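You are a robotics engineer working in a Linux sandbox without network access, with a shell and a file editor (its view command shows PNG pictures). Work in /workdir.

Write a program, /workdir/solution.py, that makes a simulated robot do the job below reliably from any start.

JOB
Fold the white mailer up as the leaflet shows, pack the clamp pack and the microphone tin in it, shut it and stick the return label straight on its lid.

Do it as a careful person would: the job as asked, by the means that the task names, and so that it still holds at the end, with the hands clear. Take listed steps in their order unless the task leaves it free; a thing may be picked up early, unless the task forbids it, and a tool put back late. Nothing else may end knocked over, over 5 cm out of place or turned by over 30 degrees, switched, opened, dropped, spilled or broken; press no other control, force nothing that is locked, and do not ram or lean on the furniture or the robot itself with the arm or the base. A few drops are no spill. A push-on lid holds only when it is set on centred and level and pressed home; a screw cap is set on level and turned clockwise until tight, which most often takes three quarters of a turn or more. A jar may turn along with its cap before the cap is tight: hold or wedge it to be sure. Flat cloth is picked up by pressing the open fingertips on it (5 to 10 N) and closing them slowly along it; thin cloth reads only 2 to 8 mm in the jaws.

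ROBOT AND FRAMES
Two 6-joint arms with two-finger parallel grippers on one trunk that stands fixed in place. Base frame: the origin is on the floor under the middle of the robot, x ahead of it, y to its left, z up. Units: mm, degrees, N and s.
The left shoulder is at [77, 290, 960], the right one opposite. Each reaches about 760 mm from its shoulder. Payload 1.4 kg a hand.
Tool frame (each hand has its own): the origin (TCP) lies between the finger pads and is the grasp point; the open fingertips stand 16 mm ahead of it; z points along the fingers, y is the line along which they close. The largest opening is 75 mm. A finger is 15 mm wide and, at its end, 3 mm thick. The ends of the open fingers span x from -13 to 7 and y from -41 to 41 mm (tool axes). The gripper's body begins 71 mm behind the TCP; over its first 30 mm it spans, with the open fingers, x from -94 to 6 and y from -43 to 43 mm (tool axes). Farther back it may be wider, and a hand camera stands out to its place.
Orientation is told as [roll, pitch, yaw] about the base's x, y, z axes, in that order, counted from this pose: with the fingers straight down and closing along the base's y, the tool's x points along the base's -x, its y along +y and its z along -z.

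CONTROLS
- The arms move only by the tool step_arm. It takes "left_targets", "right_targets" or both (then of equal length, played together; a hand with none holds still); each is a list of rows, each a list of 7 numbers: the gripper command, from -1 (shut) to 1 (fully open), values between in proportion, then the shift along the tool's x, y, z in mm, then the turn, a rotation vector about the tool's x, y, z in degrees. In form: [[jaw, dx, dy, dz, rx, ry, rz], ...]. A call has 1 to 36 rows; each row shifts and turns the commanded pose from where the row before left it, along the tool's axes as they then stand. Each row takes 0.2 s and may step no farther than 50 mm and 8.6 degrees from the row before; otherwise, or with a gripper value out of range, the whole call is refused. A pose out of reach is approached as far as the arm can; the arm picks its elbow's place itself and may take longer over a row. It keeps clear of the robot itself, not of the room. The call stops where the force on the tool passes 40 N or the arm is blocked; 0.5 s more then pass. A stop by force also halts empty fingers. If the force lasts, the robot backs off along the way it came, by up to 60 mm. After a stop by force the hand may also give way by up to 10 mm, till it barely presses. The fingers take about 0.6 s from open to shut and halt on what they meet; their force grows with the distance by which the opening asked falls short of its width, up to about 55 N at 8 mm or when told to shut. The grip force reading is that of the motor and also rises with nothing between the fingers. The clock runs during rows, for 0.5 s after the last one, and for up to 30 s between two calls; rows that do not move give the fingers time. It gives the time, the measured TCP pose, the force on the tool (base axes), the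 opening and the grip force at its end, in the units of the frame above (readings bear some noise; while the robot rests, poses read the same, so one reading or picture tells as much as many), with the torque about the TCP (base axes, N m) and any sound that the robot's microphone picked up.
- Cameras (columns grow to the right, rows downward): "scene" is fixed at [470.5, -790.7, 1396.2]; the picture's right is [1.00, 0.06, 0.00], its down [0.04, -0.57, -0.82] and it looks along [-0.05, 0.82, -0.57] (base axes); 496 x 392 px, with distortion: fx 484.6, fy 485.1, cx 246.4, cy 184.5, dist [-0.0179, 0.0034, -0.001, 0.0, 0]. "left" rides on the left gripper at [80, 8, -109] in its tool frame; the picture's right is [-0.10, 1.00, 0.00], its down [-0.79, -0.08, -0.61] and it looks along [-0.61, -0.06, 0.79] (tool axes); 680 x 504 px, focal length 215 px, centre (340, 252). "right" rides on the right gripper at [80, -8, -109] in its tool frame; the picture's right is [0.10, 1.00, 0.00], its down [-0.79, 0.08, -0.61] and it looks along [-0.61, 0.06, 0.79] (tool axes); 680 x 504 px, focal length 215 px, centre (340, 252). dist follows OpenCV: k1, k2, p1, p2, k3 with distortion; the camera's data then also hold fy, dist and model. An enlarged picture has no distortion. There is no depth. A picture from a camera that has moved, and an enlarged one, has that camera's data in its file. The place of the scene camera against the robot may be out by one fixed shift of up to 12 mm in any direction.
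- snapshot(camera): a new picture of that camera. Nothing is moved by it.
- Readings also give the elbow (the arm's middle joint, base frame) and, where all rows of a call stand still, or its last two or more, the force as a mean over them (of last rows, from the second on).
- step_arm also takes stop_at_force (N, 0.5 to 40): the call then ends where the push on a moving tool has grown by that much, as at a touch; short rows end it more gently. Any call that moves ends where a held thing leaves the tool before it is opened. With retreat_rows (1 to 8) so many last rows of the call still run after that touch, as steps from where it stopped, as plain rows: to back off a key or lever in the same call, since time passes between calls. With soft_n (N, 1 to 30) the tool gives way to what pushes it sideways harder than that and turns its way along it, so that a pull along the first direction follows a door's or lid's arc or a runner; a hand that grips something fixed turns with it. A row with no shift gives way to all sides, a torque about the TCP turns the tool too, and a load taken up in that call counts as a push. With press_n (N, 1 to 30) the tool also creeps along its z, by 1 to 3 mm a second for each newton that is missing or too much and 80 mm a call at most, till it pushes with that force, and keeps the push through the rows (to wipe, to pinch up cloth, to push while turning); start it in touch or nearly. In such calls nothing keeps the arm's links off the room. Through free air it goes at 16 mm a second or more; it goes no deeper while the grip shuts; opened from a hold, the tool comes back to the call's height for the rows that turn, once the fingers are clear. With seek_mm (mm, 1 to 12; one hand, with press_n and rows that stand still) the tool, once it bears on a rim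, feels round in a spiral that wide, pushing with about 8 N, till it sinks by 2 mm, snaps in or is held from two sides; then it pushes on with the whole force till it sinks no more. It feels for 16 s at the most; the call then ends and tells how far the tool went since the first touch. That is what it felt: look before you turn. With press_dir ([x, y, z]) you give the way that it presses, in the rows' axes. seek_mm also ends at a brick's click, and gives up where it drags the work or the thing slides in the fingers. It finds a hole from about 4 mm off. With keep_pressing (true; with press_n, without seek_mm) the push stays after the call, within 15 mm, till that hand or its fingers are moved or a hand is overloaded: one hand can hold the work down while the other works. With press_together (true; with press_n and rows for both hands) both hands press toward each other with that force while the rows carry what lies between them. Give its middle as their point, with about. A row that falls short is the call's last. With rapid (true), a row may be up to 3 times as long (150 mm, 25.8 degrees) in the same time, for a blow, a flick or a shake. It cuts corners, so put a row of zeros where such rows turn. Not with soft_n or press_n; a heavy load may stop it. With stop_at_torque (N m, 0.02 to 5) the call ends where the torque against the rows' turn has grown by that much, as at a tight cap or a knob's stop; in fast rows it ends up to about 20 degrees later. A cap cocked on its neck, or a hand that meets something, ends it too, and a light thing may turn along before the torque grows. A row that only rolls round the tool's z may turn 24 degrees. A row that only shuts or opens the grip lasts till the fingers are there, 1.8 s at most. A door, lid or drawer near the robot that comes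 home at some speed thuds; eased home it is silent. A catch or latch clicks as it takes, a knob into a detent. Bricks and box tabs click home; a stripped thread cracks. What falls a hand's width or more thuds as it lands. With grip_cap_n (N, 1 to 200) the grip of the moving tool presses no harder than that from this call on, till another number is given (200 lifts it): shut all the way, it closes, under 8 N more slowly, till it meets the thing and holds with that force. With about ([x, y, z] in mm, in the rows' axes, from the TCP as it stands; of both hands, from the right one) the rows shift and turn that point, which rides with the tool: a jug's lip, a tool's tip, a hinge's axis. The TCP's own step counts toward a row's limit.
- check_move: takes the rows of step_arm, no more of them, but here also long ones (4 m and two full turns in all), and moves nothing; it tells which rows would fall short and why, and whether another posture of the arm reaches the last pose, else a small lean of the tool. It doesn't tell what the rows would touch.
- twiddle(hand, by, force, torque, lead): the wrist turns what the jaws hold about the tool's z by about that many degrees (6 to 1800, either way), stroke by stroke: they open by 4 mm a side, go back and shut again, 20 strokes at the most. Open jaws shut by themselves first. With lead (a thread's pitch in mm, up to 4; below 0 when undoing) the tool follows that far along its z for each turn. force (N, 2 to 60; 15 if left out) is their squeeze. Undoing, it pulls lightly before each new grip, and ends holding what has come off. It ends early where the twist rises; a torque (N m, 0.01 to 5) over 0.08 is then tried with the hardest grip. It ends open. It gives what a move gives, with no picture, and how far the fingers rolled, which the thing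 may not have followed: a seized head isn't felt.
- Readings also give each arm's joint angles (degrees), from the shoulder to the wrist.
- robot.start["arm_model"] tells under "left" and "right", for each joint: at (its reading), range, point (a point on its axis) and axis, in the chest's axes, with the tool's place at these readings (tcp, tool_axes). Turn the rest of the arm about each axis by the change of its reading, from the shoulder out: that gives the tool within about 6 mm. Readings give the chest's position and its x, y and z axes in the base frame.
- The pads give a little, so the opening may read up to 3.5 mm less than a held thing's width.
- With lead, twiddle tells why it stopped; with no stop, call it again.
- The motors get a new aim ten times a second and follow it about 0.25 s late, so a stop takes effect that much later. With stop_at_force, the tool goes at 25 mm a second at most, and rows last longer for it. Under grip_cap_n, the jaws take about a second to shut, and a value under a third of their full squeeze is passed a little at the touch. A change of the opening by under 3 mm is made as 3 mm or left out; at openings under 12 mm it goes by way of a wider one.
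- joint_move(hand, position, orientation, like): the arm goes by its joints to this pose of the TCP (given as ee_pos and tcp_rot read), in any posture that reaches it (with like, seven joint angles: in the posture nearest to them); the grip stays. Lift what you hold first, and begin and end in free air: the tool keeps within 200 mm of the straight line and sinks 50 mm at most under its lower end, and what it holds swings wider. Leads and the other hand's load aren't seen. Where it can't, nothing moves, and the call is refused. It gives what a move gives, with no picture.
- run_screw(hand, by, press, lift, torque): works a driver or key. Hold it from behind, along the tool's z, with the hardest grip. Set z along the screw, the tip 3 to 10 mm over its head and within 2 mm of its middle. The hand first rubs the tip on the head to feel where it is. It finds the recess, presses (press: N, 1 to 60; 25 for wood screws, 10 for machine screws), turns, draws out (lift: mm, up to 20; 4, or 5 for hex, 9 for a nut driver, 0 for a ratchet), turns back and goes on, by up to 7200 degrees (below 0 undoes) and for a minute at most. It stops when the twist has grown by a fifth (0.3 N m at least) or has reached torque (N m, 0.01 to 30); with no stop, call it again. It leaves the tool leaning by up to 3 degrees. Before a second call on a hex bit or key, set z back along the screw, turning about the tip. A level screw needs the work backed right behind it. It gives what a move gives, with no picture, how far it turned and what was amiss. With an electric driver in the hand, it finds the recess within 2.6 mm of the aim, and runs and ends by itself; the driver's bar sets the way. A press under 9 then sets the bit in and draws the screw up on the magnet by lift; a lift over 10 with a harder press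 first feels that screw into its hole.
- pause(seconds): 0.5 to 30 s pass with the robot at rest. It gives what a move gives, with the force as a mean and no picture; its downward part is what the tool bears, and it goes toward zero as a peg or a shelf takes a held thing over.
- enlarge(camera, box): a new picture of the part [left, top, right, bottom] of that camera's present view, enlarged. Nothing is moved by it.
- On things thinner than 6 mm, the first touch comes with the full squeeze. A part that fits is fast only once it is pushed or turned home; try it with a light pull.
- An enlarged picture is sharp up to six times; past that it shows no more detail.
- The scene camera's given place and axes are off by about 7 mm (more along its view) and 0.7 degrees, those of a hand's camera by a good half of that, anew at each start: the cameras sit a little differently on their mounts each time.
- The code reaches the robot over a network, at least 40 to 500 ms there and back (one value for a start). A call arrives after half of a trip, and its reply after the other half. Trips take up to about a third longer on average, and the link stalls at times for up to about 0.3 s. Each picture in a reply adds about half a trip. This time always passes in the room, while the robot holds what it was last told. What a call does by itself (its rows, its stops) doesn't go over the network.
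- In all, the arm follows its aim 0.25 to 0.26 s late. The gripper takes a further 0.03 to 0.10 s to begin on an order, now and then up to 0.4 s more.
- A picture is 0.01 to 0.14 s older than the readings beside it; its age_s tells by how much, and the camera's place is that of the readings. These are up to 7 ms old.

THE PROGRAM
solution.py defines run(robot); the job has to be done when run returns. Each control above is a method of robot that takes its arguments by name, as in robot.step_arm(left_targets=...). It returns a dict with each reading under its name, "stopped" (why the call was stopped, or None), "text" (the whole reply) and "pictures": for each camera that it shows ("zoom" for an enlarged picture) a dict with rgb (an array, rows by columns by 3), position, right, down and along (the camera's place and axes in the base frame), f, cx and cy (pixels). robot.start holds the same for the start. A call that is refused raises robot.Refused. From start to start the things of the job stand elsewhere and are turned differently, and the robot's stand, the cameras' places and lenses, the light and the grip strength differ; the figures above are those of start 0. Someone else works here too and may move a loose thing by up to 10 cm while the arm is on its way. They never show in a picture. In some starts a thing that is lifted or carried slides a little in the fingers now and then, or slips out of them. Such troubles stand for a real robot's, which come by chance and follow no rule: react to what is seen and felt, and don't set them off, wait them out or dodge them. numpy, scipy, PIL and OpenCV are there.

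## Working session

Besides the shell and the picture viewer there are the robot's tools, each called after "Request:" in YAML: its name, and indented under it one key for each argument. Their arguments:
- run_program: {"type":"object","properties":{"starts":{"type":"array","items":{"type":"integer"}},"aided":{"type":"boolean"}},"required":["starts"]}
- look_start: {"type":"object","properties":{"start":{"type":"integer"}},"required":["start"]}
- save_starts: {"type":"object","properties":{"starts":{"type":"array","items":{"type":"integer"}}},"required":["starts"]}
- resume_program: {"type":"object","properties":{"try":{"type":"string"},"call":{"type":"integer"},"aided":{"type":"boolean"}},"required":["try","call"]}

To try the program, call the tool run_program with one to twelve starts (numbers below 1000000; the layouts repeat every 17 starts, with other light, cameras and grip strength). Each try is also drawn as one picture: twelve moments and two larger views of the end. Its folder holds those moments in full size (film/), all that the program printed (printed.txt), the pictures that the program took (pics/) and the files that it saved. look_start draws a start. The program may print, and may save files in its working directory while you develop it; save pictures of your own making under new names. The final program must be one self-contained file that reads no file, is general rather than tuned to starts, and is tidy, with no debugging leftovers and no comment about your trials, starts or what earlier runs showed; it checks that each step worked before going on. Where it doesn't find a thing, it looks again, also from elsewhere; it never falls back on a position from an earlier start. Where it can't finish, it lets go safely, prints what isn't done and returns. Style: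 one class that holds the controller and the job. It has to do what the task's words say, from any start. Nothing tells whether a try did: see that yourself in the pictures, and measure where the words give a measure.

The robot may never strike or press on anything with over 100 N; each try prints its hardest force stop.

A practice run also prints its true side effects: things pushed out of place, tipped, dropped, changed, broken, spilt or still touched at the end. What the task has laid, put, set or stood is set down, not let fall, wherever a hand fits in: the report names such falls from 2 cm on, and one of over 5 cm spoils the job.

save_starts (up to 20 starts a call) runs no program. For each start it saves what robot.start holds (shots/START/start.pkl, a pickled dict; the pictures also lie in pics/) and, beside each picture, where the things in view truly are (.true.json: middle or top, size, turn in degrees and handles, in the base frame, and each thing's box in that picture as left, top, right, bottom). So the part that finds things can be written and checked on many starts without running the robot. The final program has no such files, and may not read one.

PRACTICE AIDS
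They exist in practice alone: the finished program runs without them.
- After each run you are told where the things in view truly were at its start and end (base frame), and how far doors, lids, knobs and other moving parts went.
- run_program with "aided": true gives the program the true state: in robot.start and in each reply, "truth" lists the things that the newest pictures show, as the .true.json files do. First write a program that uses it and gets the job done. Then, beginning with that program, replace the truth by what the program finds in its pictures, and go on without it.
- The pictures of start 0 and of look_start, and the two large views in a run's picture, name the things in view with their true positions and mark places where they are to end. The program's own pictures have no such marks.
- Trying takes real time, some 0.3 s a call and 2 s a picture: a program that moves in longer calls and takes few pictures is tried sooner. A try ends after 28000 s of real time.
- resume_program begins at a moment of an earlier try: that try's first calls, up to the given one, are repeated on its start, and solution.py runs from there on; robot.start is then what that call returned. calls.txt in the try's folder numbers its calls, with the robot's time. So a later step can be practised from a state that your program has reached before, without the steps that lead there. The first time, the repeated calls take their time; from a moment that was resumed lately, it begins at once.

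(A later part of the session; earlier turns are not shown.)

```bash
cd /workdir; cat mk.py; cat dev/all.py; cat dev/devtools.py; cat dev/core.py
```

```text
import sys,base64,glob,pickle
# mk.py exp.py [run:call]
src=''.join(open('/workdir/dev/'+f).read() for f in ('core.py','see.py','fit.py','things.py','fold.py','job.py','devtools.py'))
mark=b''
if len(sys.argv)>2:
    r,c=sys.argv[2].split(':'); d=sorted(glob.glob('/workdir/runs/'+r) or glob.glob('/workdir/runs/'+r+'*'))[-1]; S=pickle.load(open(d+'/snap.pkl','rb')); mark=pickle.dumps(S[int(c)])
src+=f'\nMARK={base64.b64encode(mark).decode()!r}\n'+open(sys.argv[1]).read()
compile(src,'solution.py','exec'); open('/workdir/solution.py','w').write(src)
def experiment(s):
    s.work()

import pickle, base64, zlib, time
np.set_printoptions(precision=1, suppress=True, linewidth=200)
SHORT={'front':'F','back':'B','lid':'lid','flap':'flap','left front ear':'LFe','right front ear':'RFe','left back ear':'LBe','right back ear':'RBe','left outer':'Lo','right outer':'Ro','left top':'Lt','right top':'Rt','left inner':'Li','right inner':'Ri','left wing':'Lw','right wing':'Rw'}
HIST=[]; SEES=[]; MATCHES=[]; SNAP={}; PICS=[]; LINES=[]
def plain(k): return k.replace('white mailer ','').replace(' wall top',' top').replace(' wall','').replace('tuck ','').replace('lid wing','wing')
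class Dev(MailerJob):
    quality=0
    def __init__(s, robot):
        s.ncall=0; s.tag=''; s.known={}
        class W:
            def __getattr__(w, n):
                a=getattr(robot,n)
                if n in ('start','Refused'): return a
                def f(**k):
                    s.ncall+=1; r=a(**k)
                    if r.get('truth') is not None: s.truth=r['truth']
                    for line in r['text'].split('\n'):
                        if n!='check_move' and any(x in line for x in ('sound','heard','click','stopped','reach','thud')): s.log('   !',s.ncall,line[:130])
                    return r
                return f
        st=dict(robot.start)
        if 'arm_model' not in st or 'left' not in st.get('pictures',{}) or st['time']>0:
            s.robot=W(); s.state=st; s.truth=st.get('truth'); return
        super().__init__(W()); s.truth=st.get('truth')
    def log(s,*a): LINES.append(' '.join(str(x) for x in a))
    def on_look(s, camera, picture, reply):
        pic={k:v for k,v in picture.items() if k!='rgb'}; pic['jpg']=cv2.imencode('.jpg',picture['rgb'][...,::-1],[cv2.IMWRITE_JPEG_QUALITY,96,cv2.IMWRITE_JPEG_SAMPLING_FACTOR,cv2.IMWRITE_JPEG_SAMPLING_FACTOR_444])[1]
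        import sys as _s; f=_s._getframe(); names=[]
        while f: names.append(f.f_code.co_name); f=f.f_back
        s.tag=' '.join([n for n in names if n not in ('on_look','look','look_at','view','<listcomp>','<genexpr>')][:2][::-1])
        PICS.append(dict(tag=s.tag,call=s.ncall,cam=camera,pic=pic,truth=reply.get('truth'),box=(s.box_p,s.box_R),tips={h:s.tip(h) for h in HANDS},jaw={h:s.state[h+'_grip_width'] for h in HANDS},q={h:s.joints(h) for h in HANDS},ang=dict(s.angle),gauge=getattr(s,'gauge',None),grips=list(s.grips)))
    def move(s,*a,**k):
        try: super().move(*a,**k)
        finally:
            s.snap(); HIST.append(dict(call=s.ncall,r=None,cmd=dict(s.command),goal=dict(s.goal),state={k:v for k,v in s.state.items() if k not in ('pictures','truth')}))
    def T(s): return {plain(t['name']):t for t in s.truth or []}
    def ang(s):
        T=s.T(); o=' '.join(f"{v}={T[k]['now']:.0f}" for k,v in SHORT.items() if k in T and abs(T[k]['now'])>0.6)
        if 'white mailer' in T: c,y,t=s.true_box(); c=s.local(c); o+=f" |box {c[0]:.0f},{c[1]:.0f},{c[2]:.0f} y{(y-turn_of(s.box_R)[2]+90)%180-90:.0f} t{t}"
        return o
    def say(s, tag, *hands):
        o=f'{s.ncall:3d} {tag}'
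        for h in hands:
            f=lambda a,d=0:','.join(f'{x:.{d}f}' for x in a); t=s.local(s.tip(h)[0])
            o+=f" {h[0].upper()}({f(t)}) d({f(s.local(s.goal[h][0])-t)}) r({f(s.box_R.T@turn_of(s.goal[h][1]@s.tip(h)[1].T))}) F({f(s.box_R.T@s.force(h))}) w{s.state[h+'_grip_width']:.0f}"
        if tag[0]=='>': o+=f' @{s.box_p[0]:.0f},{s.box_p[1]:.0f},{turn_of(s.box_R)[2]:.0f}'
        s.log(o,s.ang()); s.snap()
    def peek(s,h):
        if getattr(s,'peeking',0):
            u,v=s.project(s.lens['scene'],s.tip(h)[0]+A(25,0,-5)); s.look('scene',(max(u-62,0),v-49,max(u-62,0)+124,v+49)); s.gather(1); t=s.T().get('return label')
            if t: s.log('   label from tip',s.gauged(t['centre'])-s.tip(h)[0],t['yaw'],t['tilt'])
    def zoom(s, P, half, cam='scene'): return s.look_at(cam,P,half) if cam!='scene' else s.look('scene')
    def gauged(s,p): g=getattr(s,'gauge',(0,A(0,0,0))); return turn(z=g[0])@np.array(p,float)+g[1]
    def true_box(s):
        m=s.T()['white mailer']; return s.gauged(m['centre']),m['yaw']+90+getattr(s,'gauge',(0,))[0],m['tilt']
    def calibrate(s):
        super().calibrate(); T={}
        for p in PICS[-3:]: T.update({t['name']:t for t in p['truth'] or []})
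        if 'white mailer' in T:
            m=T['white mailer']; d=(turn_of(s.box_R)[2]-m['yaw']-90+90)%180-90; s.gauge=(d,np.r_[(s.box_p-turn(z=d)@np.array(m['centre']))[:2],0]); s.log('gauge %.1f'%d,s.box_p[:2]-m['centre'][:2])
        s.roomz=zlib.compress(np.clip(s.room,-99,99).astype(np.int8).tobytes()); s.snap()
    def gather(s,n):
        T={}
        for p in PICS[-n:]: T.update({plain(t['name']):t for t in p['truth'] or []})
        s.truth=list(T.values()) or s.truth
    def see(s,pictures,*doubtful,play=180):
        n=len(pictures); SEES.append(dict(pics=list(range(len(PICS)-n,len(PICS))),doubt=doubtful,play=play,box=(s.box_p,s.box_R),ang=dict(s.angle))); s.gather(n); p0=s.box_p
        try: super().see(pictures,*doubtful,play=play)
        finally:
            T=s.T(); e=''
            if 'white mailer' in T: c,y,t=s.true_box(); c=s.local(c); e=f"err {c[0]:.0f},{c[1]:.0f},{(y-turn_of(s.box_R)[2]+90)%180-90:.0f}"
            s.log(f"{s.ncall:3d}   see q{s.quality:.2f} moved {np.linalg.norm(s.box_p-p0):.0f} {e}",' '.join(f"{SHORT[k]}={s.angle[k]:.0f}"+(f"/{T[k]['now']:.0f}" if k in T else '') for k in doubtful)); s.snap()
    def match(s,picture,name,*a):
        r=super().match(picture,name,*a); k=[i for i,p in enumerate(PICS) if p['pic']['p'] is picture['p']]
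        MATCHES.append((k[-1] if k else None,name,a,r)); t=k and {t['name']:t for t in PICS[k[-1]]['truth'] or []}.get(name)
        if t: s.log(f"{s.ncall:3d}   match {name} {r[0]:.2f} err",s.box_R.T@(r[1]-s.gauged(t['centre'])),'true yaw %.0f tilt %.0f'%(t['yaw']+s.gauge[0]-turn_of(s.box_R)[2],t['tilt']))
        return r
    def force(s,h): return np.array(s.state[h+'_ft_force'])
    def snap(s):
        d={k:v for k,v in s.__dict__.items() if k not in ('robot','state','truth','views','room','roomz','rim','carries')}
        d['grips']={h:getattr(b,'__name__','by_ear') for h,b in s.grips.items()}
        d['state']={k:v for k,v in s.state.items() if k not in ('pictures','truth','arm_model')}
        SNAP[s.ncall]=(zlib.compress(pickle.dumps(d)),getattr(s,'roomz',None))
    def restore(s,mark):
        d,s.roomz=mark; s.__dict__.update(pickle.loads(zlib.decompress(d))); s.views=[]; s.rim=s.blank_edges(); s.carries=np.array([[s.hangs_on(b,a) for b in PANELS] for a in PANELS])
        s.grips={h:getattr(s,b) for h,b in s.grips.items()}
        if s.roomz: s.room=np.frombuffer(zlib.decompress(s.roomz),np.int8).reshape(MAP.shape[:2]).astype(float)
def run(robot):
    s=Dev(robot)
    try:
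        if MARK: s.restore(pickle.loads(base64.b64decode(MARK)))
        experiment(s)
    except Exception as e:
        import traceback; s.log('ERR',e,[f'{f.name}:{f.lineno}' for f in traceback.extract_tb(e.__traceback__)][2:])
    finally:
        pickle.dump((PICS,s.white,SEES,MATCHES),open('log.pkl','wb')); pickle.dump(SNAP,open('snap.pkl','wb')); pickle.dump((HIST,s.arm),open('hist.pkl','wb')); open('lines.txt','w').write('\n'.join(LINES)+'\n')
def sd(a): return np.sin(np.radians(a))
def cd(a): return np.cos(np.radians(a))
A=lambda *a: np.array(a,float)
import re
from contextlib import suppress
from functools import partial
from itertools import islice, product
from operator import itemgetter

import numpy as np
import cv2
from scipy.ndimage import distance_transform_edt
from scipy.optimize import least_squares
from scipy.spatial.transform import Rotation

HANDS = ('left', 'right')
SIDE = {'left': 1, 'right': -1}
OTHER = {'left': 'right', 'right': 'left'}
JOINTS = [0, 1, 3, 4, 5, 6]
DOWN = np.diag([-1.0, 1.0, -1.0])
TIP = np.array([1.0, 0.0, 16.0])
STIFFNESS = np.array([80.0, 80.0, 80.0, 10.0, 10.0, 10.0])
TABLE = 740.0
CARD = 3.0
OPEN = 75.0
LID_TOP = 58.0
TRAY = 4.0
THING_TOP = 760.5
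LABEL_TOP = 815.5
PACKING_LEAN = 29.0
TUCK_JAW = 38.0
TUCK_BEND = 110.0
HALF_OUTLINE = [(260.3, 0), (260.3, 46), (258.8, 53.5), (254, 61.2), (246.5, 66.1), (239, 67.6), (210, 67.6), (209.5, 73.1),
                (202.5, 73.2), (185.5, 120.4), (154.2, 120.4), (141.4, 112.6), (130.8, 104.6), (122.1, 96.1), (116, 87.3),
                (113, 80.2), (107, 81.3), (105.6, 102.7), (91.3, 127.6), (59.2, 127.7), (55, 123.6), (53.3, 123.6), (53.3, 141.4),
                (49.1, 141.8), (45.9, 202.5), (10.3, 202.5), (7.8, 205.6), (-7.8, 205.6), (-10.3, 202.5), (-45.9, 202.5),
                (-49.1, 141.8), (-53.3, 141.4), (-53.3, 123.6), (-55, 123.6), (-59.2, 127.7), (-91.3, 127.6), (-105.6, 102.7),
                (-107, 81.3), (-109, 80.8), (-109, 11), (-103.4, 9.4), (-99.4, 5.4), (-98, 0)]
OUTLINE = np.array(HALF_OUTLINE + [(u, -v) for u, v in HALF_OUTLINE[-2:0:-1]])

UP = np.array([0.0, 0.0, 1.0])
CELL = 3.0
MAP = np.stack(np.meshgrid(np.arange(60, 820, CELL), np.arange(-570, 571, CELL), TABLE, indexing='ij'), -1)[:, :, 0]

# The panels of the blank, lying flat: u runs from the front wall to the lid and v to the left.
# name: (the panel that it hangs on, a point of its crease, the way it extends from there, its outline)
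PANELS = {
    'base': (None, (0, 0), (0, 0), [(51.4, 83.3), (-51.4, 83.3), (-51.4, -83.3), (51.4, -83.3)]),
    'front': ('base', (-51.4, 0), (-1, 0), [(-51.4, 80.8), (-109, 80.8), (-109, -80.8), (-51.4, -80.8)]),
    'back': ('base', (51.4, 0), (1, 0), [(108.6, 80.8), (51.4, 80.8), (51.4, -80.8), (108.6, -80.8)]),
    'lid': ('back', (108.6, 0), (1, 0), [(208.5, 73.1), (108.6, 73.1), (108.6, -73.1), (208.5, -73.1)]),
    'flap': ('lid', (208.5, 0), (1, 0), [(260.3, 46), (254, 61.2), (239, 67.6), (208.5, 67.6), (208.5, -67.6), (239, -67.6),
                                         (254, -61.2), (260.3, -46)])}
for hand, side in SIDE.items():
    for name, parent, crease, outline in (
            ('front ear', 'front', 80, [(-55, 80), (-55, 124), (-59.2, 127.7), (-91.3, 127.6), (-105.6, 102.7), (-107, 80)]),
            ('back ear', 'back', 80, [(107, 80), (105.6, 102.7), (91.3, 127.6), (59.2, 127.7), (55, 124), (55, 80)]),
            ('outer', 'base', 83.3, [(53.3, 83.3), (53.3, 140.3), (-53.3, 140.3), (-53.3, 83.3)]),
            ('top', hand + ' outer', 140.3, [(49.1, 140.3), (49.1, 147.1), (-49.1, 147.1), (-49.1, 140.3)]),
            ('inner', hand + ' top', 147.1, [(49, 147.1), (45.9, 202.5), (-45.9, 202.5), (-49, 147.1)]),
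            ('wing', 'lid', 71.7, [(203, 71.7), (185.5, 120.4), (154.2, 120.4), (130.8, 104.6), (116, 87.3), (110, 71.7)])):
        PANELS[hand + ' ' + name] = (parent, (0, side * crease), (0, side), [(u, side * v) for u, v in outline][::side])

# name: (its outline from above, the weights of red, green and blue that bring it out)
RECTANGLE = np.array([(1, 1), (-1, 1), (-1, -1), (1, -1)]) / 2
THINGS = {'clamp pack': (RECTANGLE * (56, 40), (1.6, 0, -1.6)),
          'microphone tin': (24 * np.array([(np.cos(a), np.sin(a)) for a in np.radians(range(0, 360, 10))]), (-5, 3, 2)),
          'return label': (RECTANGLE * (85, 60), (0, 0, 1.1))}


def turn(x=0.0, y=0.0, z=0.0):
    """The rotation matrix of a rotation vector in degrees."""
    return Rotation.from_rotvec([x, y, z], degrees=True).as_matrix()


def turn_of(R):
    """The rotation vector, in degrees, of a rotation matrix."""
    return Rotation.from_matrix(R).as_rotvec(degrees=True)


def unit(v):
    return np.asarray(v, float) / np.linalg.norm(v)


class MailerJob:
    def __init__(self, robot):
        self.robot = robot
        self.state = robot.start
        self.arm = {h: self.read_arm(h) for h in HANDS}
        self.offset = {h: np.zeros(6) for h in HANDS}
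        self.command = {h: self.reading(h) for h in HANDS}
        self.goal = {h: self.full(self.tip(h)) for h in HANDS}
        self.jaw = {h: self.state[h + '_grip_width'] for h in HANDS}
        self.given_mount = {}
        for h in HANDS:
            p, R = self.reading(h)
            cp, cR = self.given_camera(self.state['pictures'][h])
            self.given_mount[h] = (R.T @ (cp - p), R.T @ cR)
        self.mount = dict(self.given_mount)
        self.white, self.lens = {}, {}
        for camera, picture in self.state['pictures'].items():
            rgb = cv2.blur(picture['rgb'], (3, 3))
            self.white[camera] = np.median(rgb[rgb[..., 2] >= np.percentile(rgb[..., 2], 97)], axis=0).astype(np.float32)
            self.lens[camera] = dict(zip('pR', self.given_camera(picture)), size=np.array(rgb.shape[1::-1]),
                                     **{key: picture[key] for key in ('f', 'cx', 'cy')})
        self.box_p, self.box_R = np.zeros(3), np.eye(3)
        self.angle = dict.fromkeys(PANELS, 0.0)
        self.rim = self.blank_edges()
        self.carries = np.array([[self.hangs_on(b, a) for b in PANELS] for a in PANELS])
        self.grips = {}
        self.clicks = 0
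        self.adrift = set()
        self.views = []
        self.room = None

    def call(self, control, **arguments):
        try:
            reply = getattr(self.robot, control)(**arguments)
        except self.robot.Refused as refusal:
            raise RuntimeError(str(refusal))
        self.clicks += 'click' in reply['text']
        return reply

    # ---------------------------------------------------------------- kinematics

    def read_arm(self, hand):
        model = self.state['arm_model'][hand]
        chest = np.array(self.state['chest position'])
        axis = np.array([unit(a) for a in np.array(model['axis'])[JOINTS]])
        low, high = np.array(model['range'])[JOINTS].T
        return dict(at=np.array(model['at'])[JOINTS], low=low, high=high, axis=axis,
                    point=np.array(model['point'])[JOINTS] + chest,
                    cross=np.array([np.cross(np.eye(3), a) for a in axis]), tcp=np.array(model['tcp']) + chest,
                    tool=Rotation.from_matrix(np.array(model['tool_axes']).T).as_matrix())

    def chain(self, hand, q):
        """The TCP's pose and the joints' points and axes at these joint angles."""
        arm = self.arm[hand]
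        R, t = np.eye(3), np.zeros(3)
        points, axes = [], []
        for K, a, p, d in zip(arm['cross'], arm['axis'], arm['point'], np.radians(q - arm['at'])):
            points.append(R @ p + t)
            axes.append(R @ a)
            M = np.eye(3) + np.sin(d) * K + (1 - np.cos(d)) * K @ K
            t = t + R @ (p - M @ p)
            R = R @ M
< truncated lines 254-334 >
....norm(w) / 8.5) for d, w in steps.values()) / longest)
            for h, (d, w) in steps.items():
                for i in range(parts):
                    R = command[h][1] @ turn(*(w * i / parts))
                    row = np.r_[np.clip(aim[h][2] / 37.5 - 1, -1, 1), R.T @ d / parts, w / parts]
                    rows[h].append([round(float(x), 5) for x in row])
                command[h] = aim[h][:2]
            index += [k] * parts
        return rows, index

    def hindrance(self, hand, poses):
        """What keeps the hand from going through these poses; empty if nothing does."""
        aims = self.track(hand, poses, 40, 8)
        if aims is None:
            return 'out of reach'
        rows = self.rows([{hand: aim} for aim in aims[::-1 - len(aims) // 36][::-1]], longest=100)[0]
        text = self.call('check_move', **{hand + '_targets': rows[hand]})['text']
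        return text if 'short' in text else ''

    def reaches(self, hand, poses):
        return self.track(hand, poses, 40, 8, spare=6) is not None and not self.hindrance(hand, poses)

    def off_body(self, hand, poses):
        """These poses, with the hand leaning away from the robot by as much as keeps it off the robot's body."""
        if any(min(p[0], p[0] - 130 * R[0, 2]) < 265 and p[2] < TABLE + 200 for p, R, *_ in poses):
            for lean in range(0, 19, 3):
                leaning = [(p, turn(y=lean) @ R, *more) for p, R, *more in poses]
                hindrance = self.hindrance(hand, leaning)
                if hindrance == 'out of reach':
                    break
                if 'body' not in hindrance:
                    if lean: self.log('   dodge', hand, lean)  # dev
                    return leaning
        return poses

    def move(self, left=None, right=None, jaw=None, step=30.0, swing=7.0, rest=0, **options):
        """Take the fingertips of one hand or both through lists of true poses; raises RuntimeError if they are stopped."""
        self.jaw.update(jaw or {})
        paths = {h: self.off_body(h, poses) for h, poses in zip(HANDS, (left, right)) if poses is not None}
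        tracks = {h: self.track(h, poses, step, swing) for h, poses in paths.items()}
        if any(t is None for t in tracks.values()):
            raise RuntimeError('a pose is out of reach')
        still = {h: (*self.command[h], self.jaw[h]) for h in HANDS}
        aims = [{h: t[min(k, len(t) - 1)] if t else still[h] for h, t in tracks.items()}
                for k in range(max(map(len, tracks.values())) + rest)]
        goals = {**self.goal, **{h: self.full(path[-1]) for h, path in paths.items() if path}}
        while aims:
            rows, index = self.rows(aims)
            done = index[36] if len(index) > 36 else len(aims)
            self.state = self.call('step_arm', **{h + '_targets': r[:np.searchsorted(index, done)] for h, r in rows.items()}, **options)
            stop = self.state['stopped'] or ''.join(re.findall('.*out of reach.*', self.state['text']))
            if not stop:
                for h, (p, R, width) in aims[done - 1].items():
                    self.command[h], self.jaw[h] = (p, R), width
                aims = aims[done:]
                continue
            row = re.search(r'row (\d+)', stop)
            done = index[min(int(row.group(1)), len(index)) - 1] if row else 0
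            short = re.search(r'short by ([\d.]+) mm and ([\d.]+) degrees', stop)
            near = not self.state['stopped'] and short and float(short.group(1)) < 12 and float(short.group(2)) < 7
            for h in HANDS if self.state['stopped'] else rows:
                self.command[h], self.goal[h] = aims[done][h][:2] if near else self.reading(h), self.full(self.tip(h))
                self.jaw[h] = aims[done].get(h, still[h])[2]
                self.adrift.add(h)
            if not near and 'left the tool' not in stop:
                raise RuntimeError(stop)
            aims = [{**still, **aim} for aim in aims[done + bool(near):]]
        self.goal = goals

    def anchor(self, hand):
        """After a stop the commanded pose is known only roughly; in free air, set it outright."""
        if hand in self.adrift:
            p, R = self.command[hand]
            with suppress(RuntimeError):
                self.state = self.call('joint_move', hand=hand, position=p.tolist(), like=list(self.state[hand + '_joint angles']),
                                       orientation=Rotation.from_matrix(R @ DOWN).as_euler('xyz', degrees=True).tolist())
                self.adrift.discard(hand)

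    def go(self, hand, *poses, jaw=None, **options):
        self.move(**{hand: list(poses)}, jaw=None if jaw is None else {hand: jaw}, **options)

    def settle(self, hand, p, R, within=1.0, tries=3):
        """Bring the fingertips to a pose, making up for the joints' friction."""
        for _ in range(tries):
            error = p - self.tip(hand)[0]
            if np.linalg.norm(error) < within:
                break
            self.go(hand, (self.goal[hand][0] + error, R, self.goal[hand][2]), rest=1)

    def guide(self, hand, poses):
        """Go from pose to pose, aiming beyond each by as much as the fingertips have been trailing."""
        lag = self.goal[hand][0] - self.tip(hand)[0]
        for p, *rest in poses:
            lag = np.clip(lag, -35, 35)
            self.go(hand, (p + lag, *rest), step=7, rest=1)
            lag = lag + 0.7 * (p - self.tip(hand)[0])

    def touch(self, hand, p, R, load):
        """The end of a path that comes gently onto a surface at p and then leans on it with this load."""
        load = self.full((p, R, load))[2]
        way = unit(load[:3])
        return ([(p - d * way, R) for d in (14, 9, 6, 4, 2, 0)] + [(p, R, load * f / np.linalg.norm(load[:3])) for f in (1, 2, 3, 3)]
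                + [(p, R, load)])

    def width(self, hand):
        return self.state[hand + '_grip_width']

    def at(self, u, v, z):
        """The place in the room of a point in the mailer's frame, z above the table."""
        return self.box_p + self.box_R @ np.array([u, v, z], float)

    def local(self, p):
        return self.box_R.T @ (p - self.box_p)

    # ---------------------------------------------------------------- cameras

    @staticmethod
    def given_camera(picture):
        axes = np.c_[picture['right'], picture['down'], picture['along']]
        return np.array(picture['position']), Rotation.from_matrix(axes).as_matrix()

    def camera(self, hand):
        p, R = self.tip(hand)
        return p + R @ (self.mount[hand][0] - TIP), R @ self.mount[hand][1]

    def look(self, camera, box=None):
        """A new picture, with the camera's pose as well as it is known."""
        if box is None:
            reply = self.call('snapshot', camera=camera)
        else:
            reply = self.call('enlarge', camera=camera, box=[int(round(b)) for b in box])
        picture = dict(next(iter(reply['pictures'].values())), camera=camera)
        picture['p'], picture['R'] = self.given_camera(picture)
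        if camera != 'scene':
            picture['p'], picture['R'] = self.camera(camera)
        self.on_look(camera, picture, reply)
        return picture

    @staticmethod
    def project(picture, points):
        X = (np.asarray(points, float) - picture['p']) @ picture['R']
        return np.array([picture['cx'], picture['cy']]) + picture['f'] * X[..., :2] / np.maximum(X[..., 2:], 1.0)

    @staticmethod
    def sample(image, uv):
        uv = (uv - 0.5).astype(np.float32)
        return cv2.remap(image, uv[..., 0], uv[..., 1], cv2.INTER_LINEAR, borderMode=cv2.BORDER_CONSTANT,
                         borderValue=(np.nan,) * 4)

    @staticmethod
    def rim_points(outline, step=6.0):
        """Points along a closed outline, with their outward normals."""
        points, normals = [], []
        for a, b in zip(outline, np.roll(outline, -1, 0)):
            length = np.linalg.norm(b - a)
            if length >= 7:
                t = (b - a) / length
                n = max(1, int((length - 4) / step))
                for s in (np.arange(n) + 0.5) / n * (length - 4) + 2:
                    points.append(a + t * s)
                    normals.append([t[1], -t[0]])
        return np.array(points), np.array(normals)

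    def fit_blank(self, picture, box_p, box_R):
        """The pose of the flat blank in the camera's axes, from a guess and its outline, and the number of points that fit."""
        R, t = picture['R'].T @ box_R, picture['R'].T @ (box_p - picture['p'])
        rgb = cv2.GaussianBlur(picture['rgb'].astype(np.float32), (0, 0), 0.7)
        rim, normal = self.rim_points(OUTLINE)
        outward = np.c_[normal, np.zeros(len(rim))]
        f, centre = picture['f'], np.array([picture['cx'], picture['cy']])

        def pixel(X):
            return centre + f * X[:, :2] / np.maximum(X[:, 2:], 1.0)

        for reach in (30, 20, 12, 6, 4, 3, 3):
            facing = (((-R.T @ t)[:2] - rim) * normal).sum(1) > 0
            P = np.c_[rim, np.where(facing, 0.0, CARD)]
            X = P @ R.T + t
            uv = pixel(X)
            n = (pixel(X + np.cross([0, 0, 1], outward) @ R.T) - uv) @ np.array([[0, -1], [1, 0]])
            n *= (np.sign(((pixel(X + outward @ R.T) - uv) * n).sum(1)) / (np.linalg.norm(n, axis=1) + 1e-9))[:, None]
            s = np.arange(-reach - 3, reach + 3.01, 0.5)
            strip = self.sample(rgb, uv[:, None] + s[None, :, None] * n[:, None])
            red, blue = strip[..., 0], strip[..., 2]
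            fall = np.nan_to_num(blue[:, 4:-8] - blue[:, 8:-4])
            inside, outside = blue[:, :-12], blue[:, 12:]
            valid = (outside < 0.5 * inside) & (outside < 0.62 * red[:, 12:]) & (inside > 0.55 * red[:, :-12]) & (inside > 50)
            k = (fall * valid * np.exp(-0.5 * (s[6:-6] / reach) ** 2)).argmax(1)
            i = np.arange(len(k))
            good = (fall[i, k] * valid[i, k] > 15) & (X[:, 2] > 20) & (k > 0) & (k < fall.shape[1] - 1)
            if good.sum() < 20:
                return R, t, 0
            k = np.clip(k, 1, fall.shape[1] - 2)
            a, b, c = fall[i, k - 1], fall[i, k], fall[i, k + 1]
            shift = s[6:-6][k] + 0.5 * np.clip(0.5 * (a - c) / np.minimum(a - 2 * b + c, -1e-3), -1, 1)
            seen, n, P = (uv + n * shift[:, None])[good], n[good], P[good]
            for _ in range(6):
                X = P @ R.T + t
                r = ((seen - pixel(X)) * n).sum(1)
                g = f * np.c_[n / X[:, 2:], -(n * X[:, :2]).sum(1) / X[:, 2] ** 2]
                J = np.c_[np.cross(X, g), g]
                w = 1 / (1 + (r / max(0.5, reach / 6)) ** 2)
                dx = np.linalg.solve(J.T @ (J * w[:, None]) + np.diag([1e3] * 3 + [1e-2] * 3), J.T @ (w * r))
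                M = Rotation.from_rotvec(dx[:3]).as_matrix()
                R, t = M @ R, M @ t + dx[3:]
        return R, t, int((np.abs(r) < 1).sum())

    # ---------------------------------------------------------------- calibration

    def stance(self, hand, p, lean=0.0, side=0.0, roll=0.0):
        """An orientation whose fingers lean away from the shoulder by `lean` and point to the left by `side`."""
        away = p - self.arm[hand]['point'][0]
        return turn(z=np.degrees(np.arctan2(away[1], away[0]))) @ turn(side, -lean) @ turn(z=roll) @ DOWN

    def park(self, hand):
        return np.array([250.0, 330.0 * SIDE[hand], 985.0]), DOWN

    def view_blank(self):
        """Views of the flat blank in many postures: the picture, the readings and the blank's pose in the camera's axes."""
        views = []
        middle = np.clip(self.box_p, [320, -40, TABLE], [440, 40, TABLE])
        for h, s in SIDE.items():
            for u, v, z, lean, side, roll in ((-20, 90, 130, 5, 0, 20), (10, 20, 120, 25, -15, -70), (0, 40, 90, 15, 20, -85),
                                              (0, 90, 100, 0, 0, 0), (30, 30, 130, 30, 0, 10), (30, 20, 90, 20, -15, 75),
                                              (20, 70, 110, 10, 15, 85), (0, 20, 80, 15, 0, 30)):
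                p = middle + [u, s * v, z]
                poses = ((p, self.stance(h, p, lean + more, s * side, s * roll)) for more in (0, 8, 16))
                pose = next((pose for pose in poses if self.reaches(h, [pose])), None)
                if pose:
                    self.go(h, pose, jaw=0, rest=1)
                    picture = self.look(h)
                    guesses = (self.box_p, self.box_R), self.find_blank(picture, turn_of(self.box_R)[2] + np.arange(-12, 13, 4))[1:]
                    R, t, n = max((self.fit_blank(picture, *guess) for guess in guesses), key=itemgetter(2))
                    if n > 60:
                        views.append((picture, *self.reading(h), self.joints(h), R, t))
            self.go(h, self.park(h), step=40)
        return views

    def calibrate(self):
        """Find the joints' offsets, the hand cameras' mounts and the blank's pose from views of the blank, and map the table."""
        def errors(x, batches):
            out = [x[:24] * np.tile([1.5] * 3 + [0.6] * 3 + [0.2] * 3 + [1.5] * 3, 2), 0.02 * x[24:]]
            for h, y in zip(HANDS, (x[:12], x[12:24])):
                self.offset[h] = y[:6] + [0, 0, 0.7, -1.6, 0, 0]
                self.mount[h] = (self.given_mount[h][0] + y[6:9], turn(*y[9:]) @ self.given_mount[h][1])
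            for (box_p, box_R, views), y in zip(batches, x[24:].reshape(-1, 3)):
                self.box_p, self.box_R = box_p + [y[0], y[1], 0], turn(z=y[2]) @ box_R
                for picture, p, R, q, R_seen, t_seen in views:
                    h = picture['camera']
                    p, R = self.corrected(h, p, R, q, self.offset[h])
                    M = self.box_R @ R_seen.T @ (R @ self.mount[h][1]).T
                    out.append(np.r_[self.box_p - M @ R @ (self.mount[h][0] + self.mount[h][1] @ t_seen) - p, 3 * turn_of(M)])
                    picture['R'] = self.box_R @ R_seen.T
                    picture['p'] = self.box_p - picture['R'] @ t_seen
            return np.concatenate(out)

        known = dict(self.offset), dict(self.mount)
        views = self.view_blank()
        batches = self.views + [(self.box_p, self.box_R, views)]
        fit = least_squares(errors, np.zeros(24 + 3 * len(batches)), loss='soft_l1', f_scale=2.0, args=(batches,))
        misses = np.linalg.norm(errors(fit.x, batches)[len(fit.x):].reshape(-1, 6), axis=1)[-len(views):]
        self.log('calibrated on %d views to' % len(views), np.sort(misses)[-4:], fit.x[:24])
        fitting = [view for view, miss in zip(views, misses) if miss < 5]
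        if min(sum(view[0]['camera'] == h for view in fitting) for h in HANDS) < 5:
            self.offset, self.mount = known
            raise RuntimeError('the views of the blank do not agree')
        self.views.append((*batches[-1][:2], fitting))
        for h in HANDS:
            self.goal[h] = self.full(self.tip(h))
        self.survey([view[0] for view in fitting] + [self.look(h) for h in HANDS])
```

```bash
cd /workdir; sed -n 142,226p dev/core.py; cat dev/see.py dev/things.py
```

```text
            t = t + R @ (p - M @ p)
            R = R @ M
        return R @ arm['tcp'] + t, R @ arm['tool'], np.array(points), np.array(axes)

    def solve(self, hand, p, R, q):
        """Joint angles near q for a TCP pose, and by how many mm the pose is missed."""
        arm = self.arm[hand]
        for _ in range(60):
            pq, Rq, points, axes = self.chain(hand, q)
            e = np.r_[p - pq, 150 * np.radians(turn_of(R @ Rq.T))]
            miss = np.linalg.norm(e)
            if miss < 0.05:
                break
            J = np.hstack([np.cross(axes, pq - points), 150 * axes]).T
            dq = np.degrees(J.T @ np.linalg.solve(J @ J.T + (20 + miss) * np.eye(6), e))
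            new = np.clip(q + dq * min(1, 25 / np.abs(dq).max()), arm['low'], arm['high'])
            if np.abs(new - q).max() < 0.005:
                break
            q = new
        return q, miss

    def margin(self, hand, q):
        return min((q - self.arm[hand]['low']).min(), (self.arm[hand]['high'] - q).min())

    def joints(self, hand):
        return np.array(self.state[hand + '_joint angles'])[JOINTS]

    def reading(self, hand):
        R = Rotation.from_euler('xyz', self.state[hand + '_tcp_rot'], degrees=True).as_matrix() @ DOWN
        return np.array(self.state[hand + '_ee_pos']), R

    def corrected(self, hand, p, R, q, offset):
        """The true TCP pose that belongs to a pose and joint angles as they are read."""
        p0, R0 = self.chain(hand, q)[:2]
        p1, R1 = self.chain(hand, q + offset)[:2]
        return p + p1 - p0, R1 @ R0.T @ R

    def tip(self, hand):
        """The true pose of the point between the fingertips."""
        p, R = self.corrected(hand, *self.reading(hand), self.joints(hand), self.offset[hand])
        return p + R @ TIP, R

    # ---------------------------------------------------------------- motion

    def track(self, hand, poses, step, swing, spare=1.0):
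        """The TCP commands, row by row, that take the fingertips through these true poses, or None.

        A pose is a place and an orientation; the force and torque that the tips are to exert and the opening may follow.
        In the poses themselves the joints have to stay `spare` degrees from their limits.
        """
        p0, R0, W0 = self.goal[hand]
        jaw0 = self.jaw[hand]
        q = self.joints(hand) + self.offset[hand]
        out = []
        for pose in poses:
            p1, R1, W1 = self.full(pose)
            jaw1 = pose[3] if len(pose) > 3 else jaw0
            w = turn_of(R0.T @ R1)
            rows = np.linalg.norm(w) / swing + np.linalg.norm(W1 - W0) / 5
            n = max(1, int(np.ceil(max(rows, np.linalg.norm(p1 - p0) / step))))
            for s in np.arange(1, n + 1) / n:
                p, R, W = p0 + s * (p1 - p0), R0 @ turn(*(s * w)), W0 + s * (W1 - W0)
                q, miss = self.solve(hand, p - R @ TIP, R, q)
                points, axes = self.chain(hand, q)[2:]
                torques = np.cross(axes, (p - points) / 1000) @ W[:3] + axes @ W[3:]
                aim = q - self.offset[hand] + np.degrees(torques / STIFFNESS)
                if miss > 1.0 or min(self.margin(hand, aim), self.margin(hand, q) + 1) < (spare if s == 1 else 1):
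                    return None
                out.append((*self.chain(hand, aim)[:2], jaw0 + s * (jaw1 - jaw0)))
            p0, R0, W0, jaw0 = p1, R1, W1, jaw1
        return out

    @staticmethod
    def full(pose):
        load = pose[2] if len(pose) > 2 else []
        return np.array(pose[0], float), pose[1], np.r_[load, np.zeros(6 - len(load))]

    def rows(self, aims, longest=1):
        """The rows that take the hands' commands through a list of aims, and for each row the aim that it leads to."""
        rows, index, command = {h: [] for h in aims[0]}, [], dict(self.command)
        for k, aim in enumerate(aims):
            steps = {h: (p - command[h][0], turn_of(command[h][1].T @ R)) for h, (p, R, _) in aim.items()}
            parts = 1 + int(max(max(np.linalg.norm(d) / 48, np.linalg.norm(w) / 8.5) for d, w in steps.values()) / longest)
            for h, (d, w) in steps.items():
                for i in range(parts):

    # ---------------------------------------------------------------- the table from above

    def tones(self, picture):
        """The picture's colours as shares of the card's, and where it shows card and where wood."""
        rgb = cv2.GaussianBlur(picture['rgb'].astype(np.float32), (0, 0), 0.8) / self.white[picture['camera']]
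        coolness = (rgb[..., 2] + 0.02) / (rgb[..., 0] + 0.02)
        return rgb, (rgb.min(2) > 0.5) & (coolness > 0.75), coolness < 0.55

    def from_above(self, picture, image, height=0.0):
        """What an image of this picture's size shows of each cell of the map, at a height above the table."""
        return np.nan_to_num(self.sample(image.astype(np.float32), self.project(picture, MAP + height * UP)))

    @staticmethod
    def stencil(outline, size):
        """How much of each cell of a square lies inside an outline about its middle."""
        cells = np.zeros((8 * size + 4, 8 * size + 4), np.float32)
        cv2.fillPoly(cells, [np.round(4 * (outline[:, ::-1] + size) + 1.5).astype(np.int32)], 1)
        return cv2.resize(cells, None, fx=0.25, fy=0.25, interpolation=cv2.INTER_AREA)

    def find_blank(self, picture, yaws):
        """The best match of the flat blank in a picture: its score, 1 being perfect, its place and its turn."""
        _, card, wood = self.tones(picture)
        size, found = 100, []
        votes = np.pad(self.from_above(picture, 1.0 * card - wood), size)
        for yaw in yaws:
            inside = self.stencil(OUTLINE @ turn(z=yaw)[:2, :2].T / CELL, size)
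            around = cv2.dilate(inside, np.ones((21, 21), np.uint8)) - inside
            match = cv2.matchTemplate(votes, np.float32(inside / inside.sum() - around / around.sum()) / 2, cv2.TM_CCORR)
            found.append((match.max(), MAP[np.unravel_index(match.argmax(), match.shape)], turn(z=yaw)))
        return max(found, key=itemgetter(0))

    def survey(self, pictures):
        """Map how far each spot of the table is from its edges and from other things than the flat blank."""
        blank = OUTLINE @ self.box_R[:2, :2].T + self.box_p[:2] - MAP[0, 0, :2]
        free = cv2.fillPoly(np.zeros(MAP.shape[:2], np.uint8), [np.int32(blank[:, ::-1] / CELL)], 1)
        free |= sum(self.from_above(picture, self.tones(picture)[2]) for picture in pictures) > 0.5
        free = cv2.morphologyEx(free, cv2.MORPH_CLOSE, np.ones((3, 3), np.uint8))
        _, parts, sizes, _ = cv2.connectedComponentsWithStats(1 - free)
        free[sizes[parts, cv2.CC_STAT_AREA] < 150] = 1
        _, parts, sizes, _ = cv2.connectedComponentsWithStats(cv2.morphologyEx(free, cv2.MORPH_OPEN, np.ones((19, 19), np.uint8)))
        free = parts == 1 + sizes[1:, cv2.CC_STAT_AREA].argmax()
        self.room = CELL * (distance_transform_edt(free) - distance_transform_edt(~free))

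    def room_at(self, spots):
        cells = np.clip(np.round((spots - MAP[0, 0, :2]) / CELL).astype(int), 0, np.array(self.room.shape) - 1)
        return self.room[cells[..., 0], cells[..., 1]]

    def place_for(self, x, y, back=261, left=206, right=206, hand=(), yaw=0):
        """The place nearest to (x, y) with room for the blank, as far as it extends to each side, and for a hand at these spots."""
        places = np.stack(np.meshgrid(np.arange(306, x + 16, CELL), y + np.arange(-75, 76, CELL)), -1).reshape(-1, 2)
        rim = self.rim_points(np.clip(OUTLINE, [-25, -right], [back, left]))[0]
        spots = np.vstack([rim, *hand]) @ turn(z=yaw)[:2, :2].T
        wanted = np.r_[np.where((np.abs(rim[:, 1]) > 100), 26, 12), [14] * len(hand)]
        cost = (np.maximum(wanted - self.room_at(places[:, None] + spots), 0) ** 2).sum(1) / 30
        cost += 0.15 * np.linalg.norm((places - [x, y]) * [1.5, 1], axis=1) + 0.5 * np.maximum(345 - places[:, 0], 0)
        return np.r_[places[cost.argmin()], TABLE]

    def route(self, target, swing):
        """Places and turns of the blank on the way to a target that keeps it clearest of other things."""
        yaw, rim = turn_of(self.box_R)[2], self.rim_points(OUTLINE)[0]
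        s = np.linspace(0, 1, int(max(np.linalg.norm(target - self.box_p) / 8, abs(swing) / 3)) + 2)[:, None]
        routes = [[(self.box_p + [x, y, 0] * (target - self.box_p), turn(z=yaw - w * swing)) for x, y, w in s + s * (1 - s) * haste]
                  for haste in product((0, 1, -1), repeat=3)]
        return min(routes, key=lambda route: sum(np.maximum(8 - self.room_at(p[:2] + rim @ R[:2, :2].T), 0).max() ** 2 for p, R in route))

    def locate_blank(self):
        """Find the flat blank from the parked hands, or else from farther out; its outline has to fit, too."""
        for x, y in ((0, 0), (120, 0), (120, 130)):
            found = []
            for h in HANDS:
                p, R = self.park(h)
                self.go(h, (p + [x, -SIDE[h] * y, 0], turn(y=-x / 6) @ R), jaw=0, step=40, rest=1)
                self.anchor(h)
            for picture in map(self.look, HANDS):
                matches = [self.find_blank(picture, range(yaw, yaw + 90, 3)) for yaw in range(-135, 225, 90)]
                found += [match for match in matches if self.fit_blank(picture, *match[1:])[2] > 70]
            if found:
                _, self.box_p, self.box_R = max(found, key=itemgetter(0))
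                self.log('blank', len(found), self.box_p, turn_of(self.box_R)[2])
                return self.see([self.view(h) for h in HANDS]) if self.views else None
        raise RuntimeError('the blank is not to be seen')

    # ---------------------------------------------------------------- the things and the label

    def match(self, picture, name, origin, extent, cell, yaws, axes=np.eye(3)):
        """Find a thing's outline on a plane, within `extent` of its origin; returns the score, the middle and the turn."""
        outline, tint = THINGS[name]
        size = int((np.linalg.norm(outline, axis=1).max() + 10) / cell)
        steps = cell * np.arange(-size - extent // cell, size + extent // cell + 1)
        grid = origin + steps[:, None, None] * axes[:, 0] + steps[:, None] * axes[:, 1]
        rgb = self.sample(self.tones(picture)[0], self.project(picture, grid))

        def directions(image):
            along, across = np.gradient(cv2.GaussianBlur(image, (0, 0), 0.8), axis=(0, 1))
            return (along + 1j * across) ** 2

        slope = np.nan_to_num(directions(np.log(rgb + 0.1)))
        slope = slope.sum(2) / (np.abs(slope).sum(2) + 0.003)
        features = np.nan_to_num(np.dstack([slope.real, slope.imag, np.clip(rgb @ tint, 0, 1)])).astype(np.float32)
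        best = (-1.0, origin, 0.0)
        for yaw in yaws:
            inside = self.stencil(outline @ turn(z=yaw)[:2, :2].T / cell, size)
            around = cv2.dilate(inside, np.ones((2 * int(4 / cell) + 1,) * 2)) - inside
            rim = directions(inside) / np.abs(directions(inside)).sum()
            pattern = np.dstack([rim.real, rim.imag, inside / inside.sum() - 0.7 * around / around.sum()]).astype(np.float32)
            scores = cv2.matchTemplate(features, pattern, cv2.TM_CCORR) / 2
            if scores.max() > best[0]:
                best = scores.max(), grid[size:, size:][np.unravel_index(scores.argmax(), scores.shape)], yaw
        return best

    def find(self, hand, name, top):
        """Look for a thing from above, from one place after another; returns the middle of its top, its turn and the picture."""
        for x, y, lean in ((400, 310, 20), (490, 310, 32), (310, 330, 8), (430, 420, 22), (420, 235, 26)):
            self.go(hand, (np.array([x, SIDE[hand] * y, top + 135]), turn(y=-lean) @ DOWN), jaw=0, rest=1)
            picture = self.look(hand)
            score, p, yaw = self.match(picture, name, np.array([440, SIDE[hand] * 260, top]), 290, 2, range(0, 180, 4))
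            self.log('   find', name, '%.2f' % score, p, yaw)
            if score > 0.58:
                return p, yaw, picture
        raise RuntimeError('the %s is not to be seen' % name)

    def find_thing(self, hand, name):
        """The middle of a thing's top, which is lower where it lies on the bare table than on the tray, and its turn."""
        p, yaw, picture = self.find(hand, name, THING_TOP)
        around = p - 17 * UP + 45 * np.array([[turn(z=a)[:, 0] for a in range(0, 360, 15)]])
        wood = np.nan_to_num(self.sample(np.float32(self.tones(picture)[2]), self.project(picture, around)))
        return p - TRAY * (wood.mean() > 0.7) * UP, yaw

    def refind(self, hand, name, p, yaw):
        """The place of a thing, and by how much its turn was misjudged, from a hand that is about to take it."""
        score, near, turned = self.match(self.look_at(hand, p, 75), name, p, 20, 1, yaw + np.arange(-10, 11))
        self.log('   refind', '%.2f' % score, near - p, turned - yaw)
        if score < 0.36 or np.linalg.norm(near - p) > 15:
            raise RuntimeError('the %s has been moved' % name)
        return near, turned - yaw

    def find_label(self, hand):
        """The middle of the label and its turn, counted along it toward the feeder, which is cooler in colour than the table."""
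        p, yaw, picture = self.find(hand, 'return label', LABEL_TOP)
        patch = np.stack(np.meshgrid(np.linspace(65, 95, 5), np.linspace(-40, 40, 9), 0), -1)[:, :, 0]

        def warmth(angle):
            red, _, blue = self.sample(self.tones(picture)[0], self.project(picture, p + patch @ turn(z=angle).T)).T
            return np.nan_to_num((red - blue) / (red + blue + 0.05), nan=0.12).mean()

        self.log('   warmth', warmth(yaw), warmth(yaw - 180))
        return p, min((yaw, yaw - 180), key=warmth)

    def is_packed(self, name, pictures):
        score, p, _ = max((self.match(picture, name, self.at(0, 0, 20), 60, 1.5, range(0, 180, 6)) for picture in pictures),
                          key=lambda found: found[0])
        self.log('   packed', name, '%.2f' % score, self.local(p))
        return score > 0.42 and (np.abs(self.local(p)[:2]) < (35, 60)).all()
```

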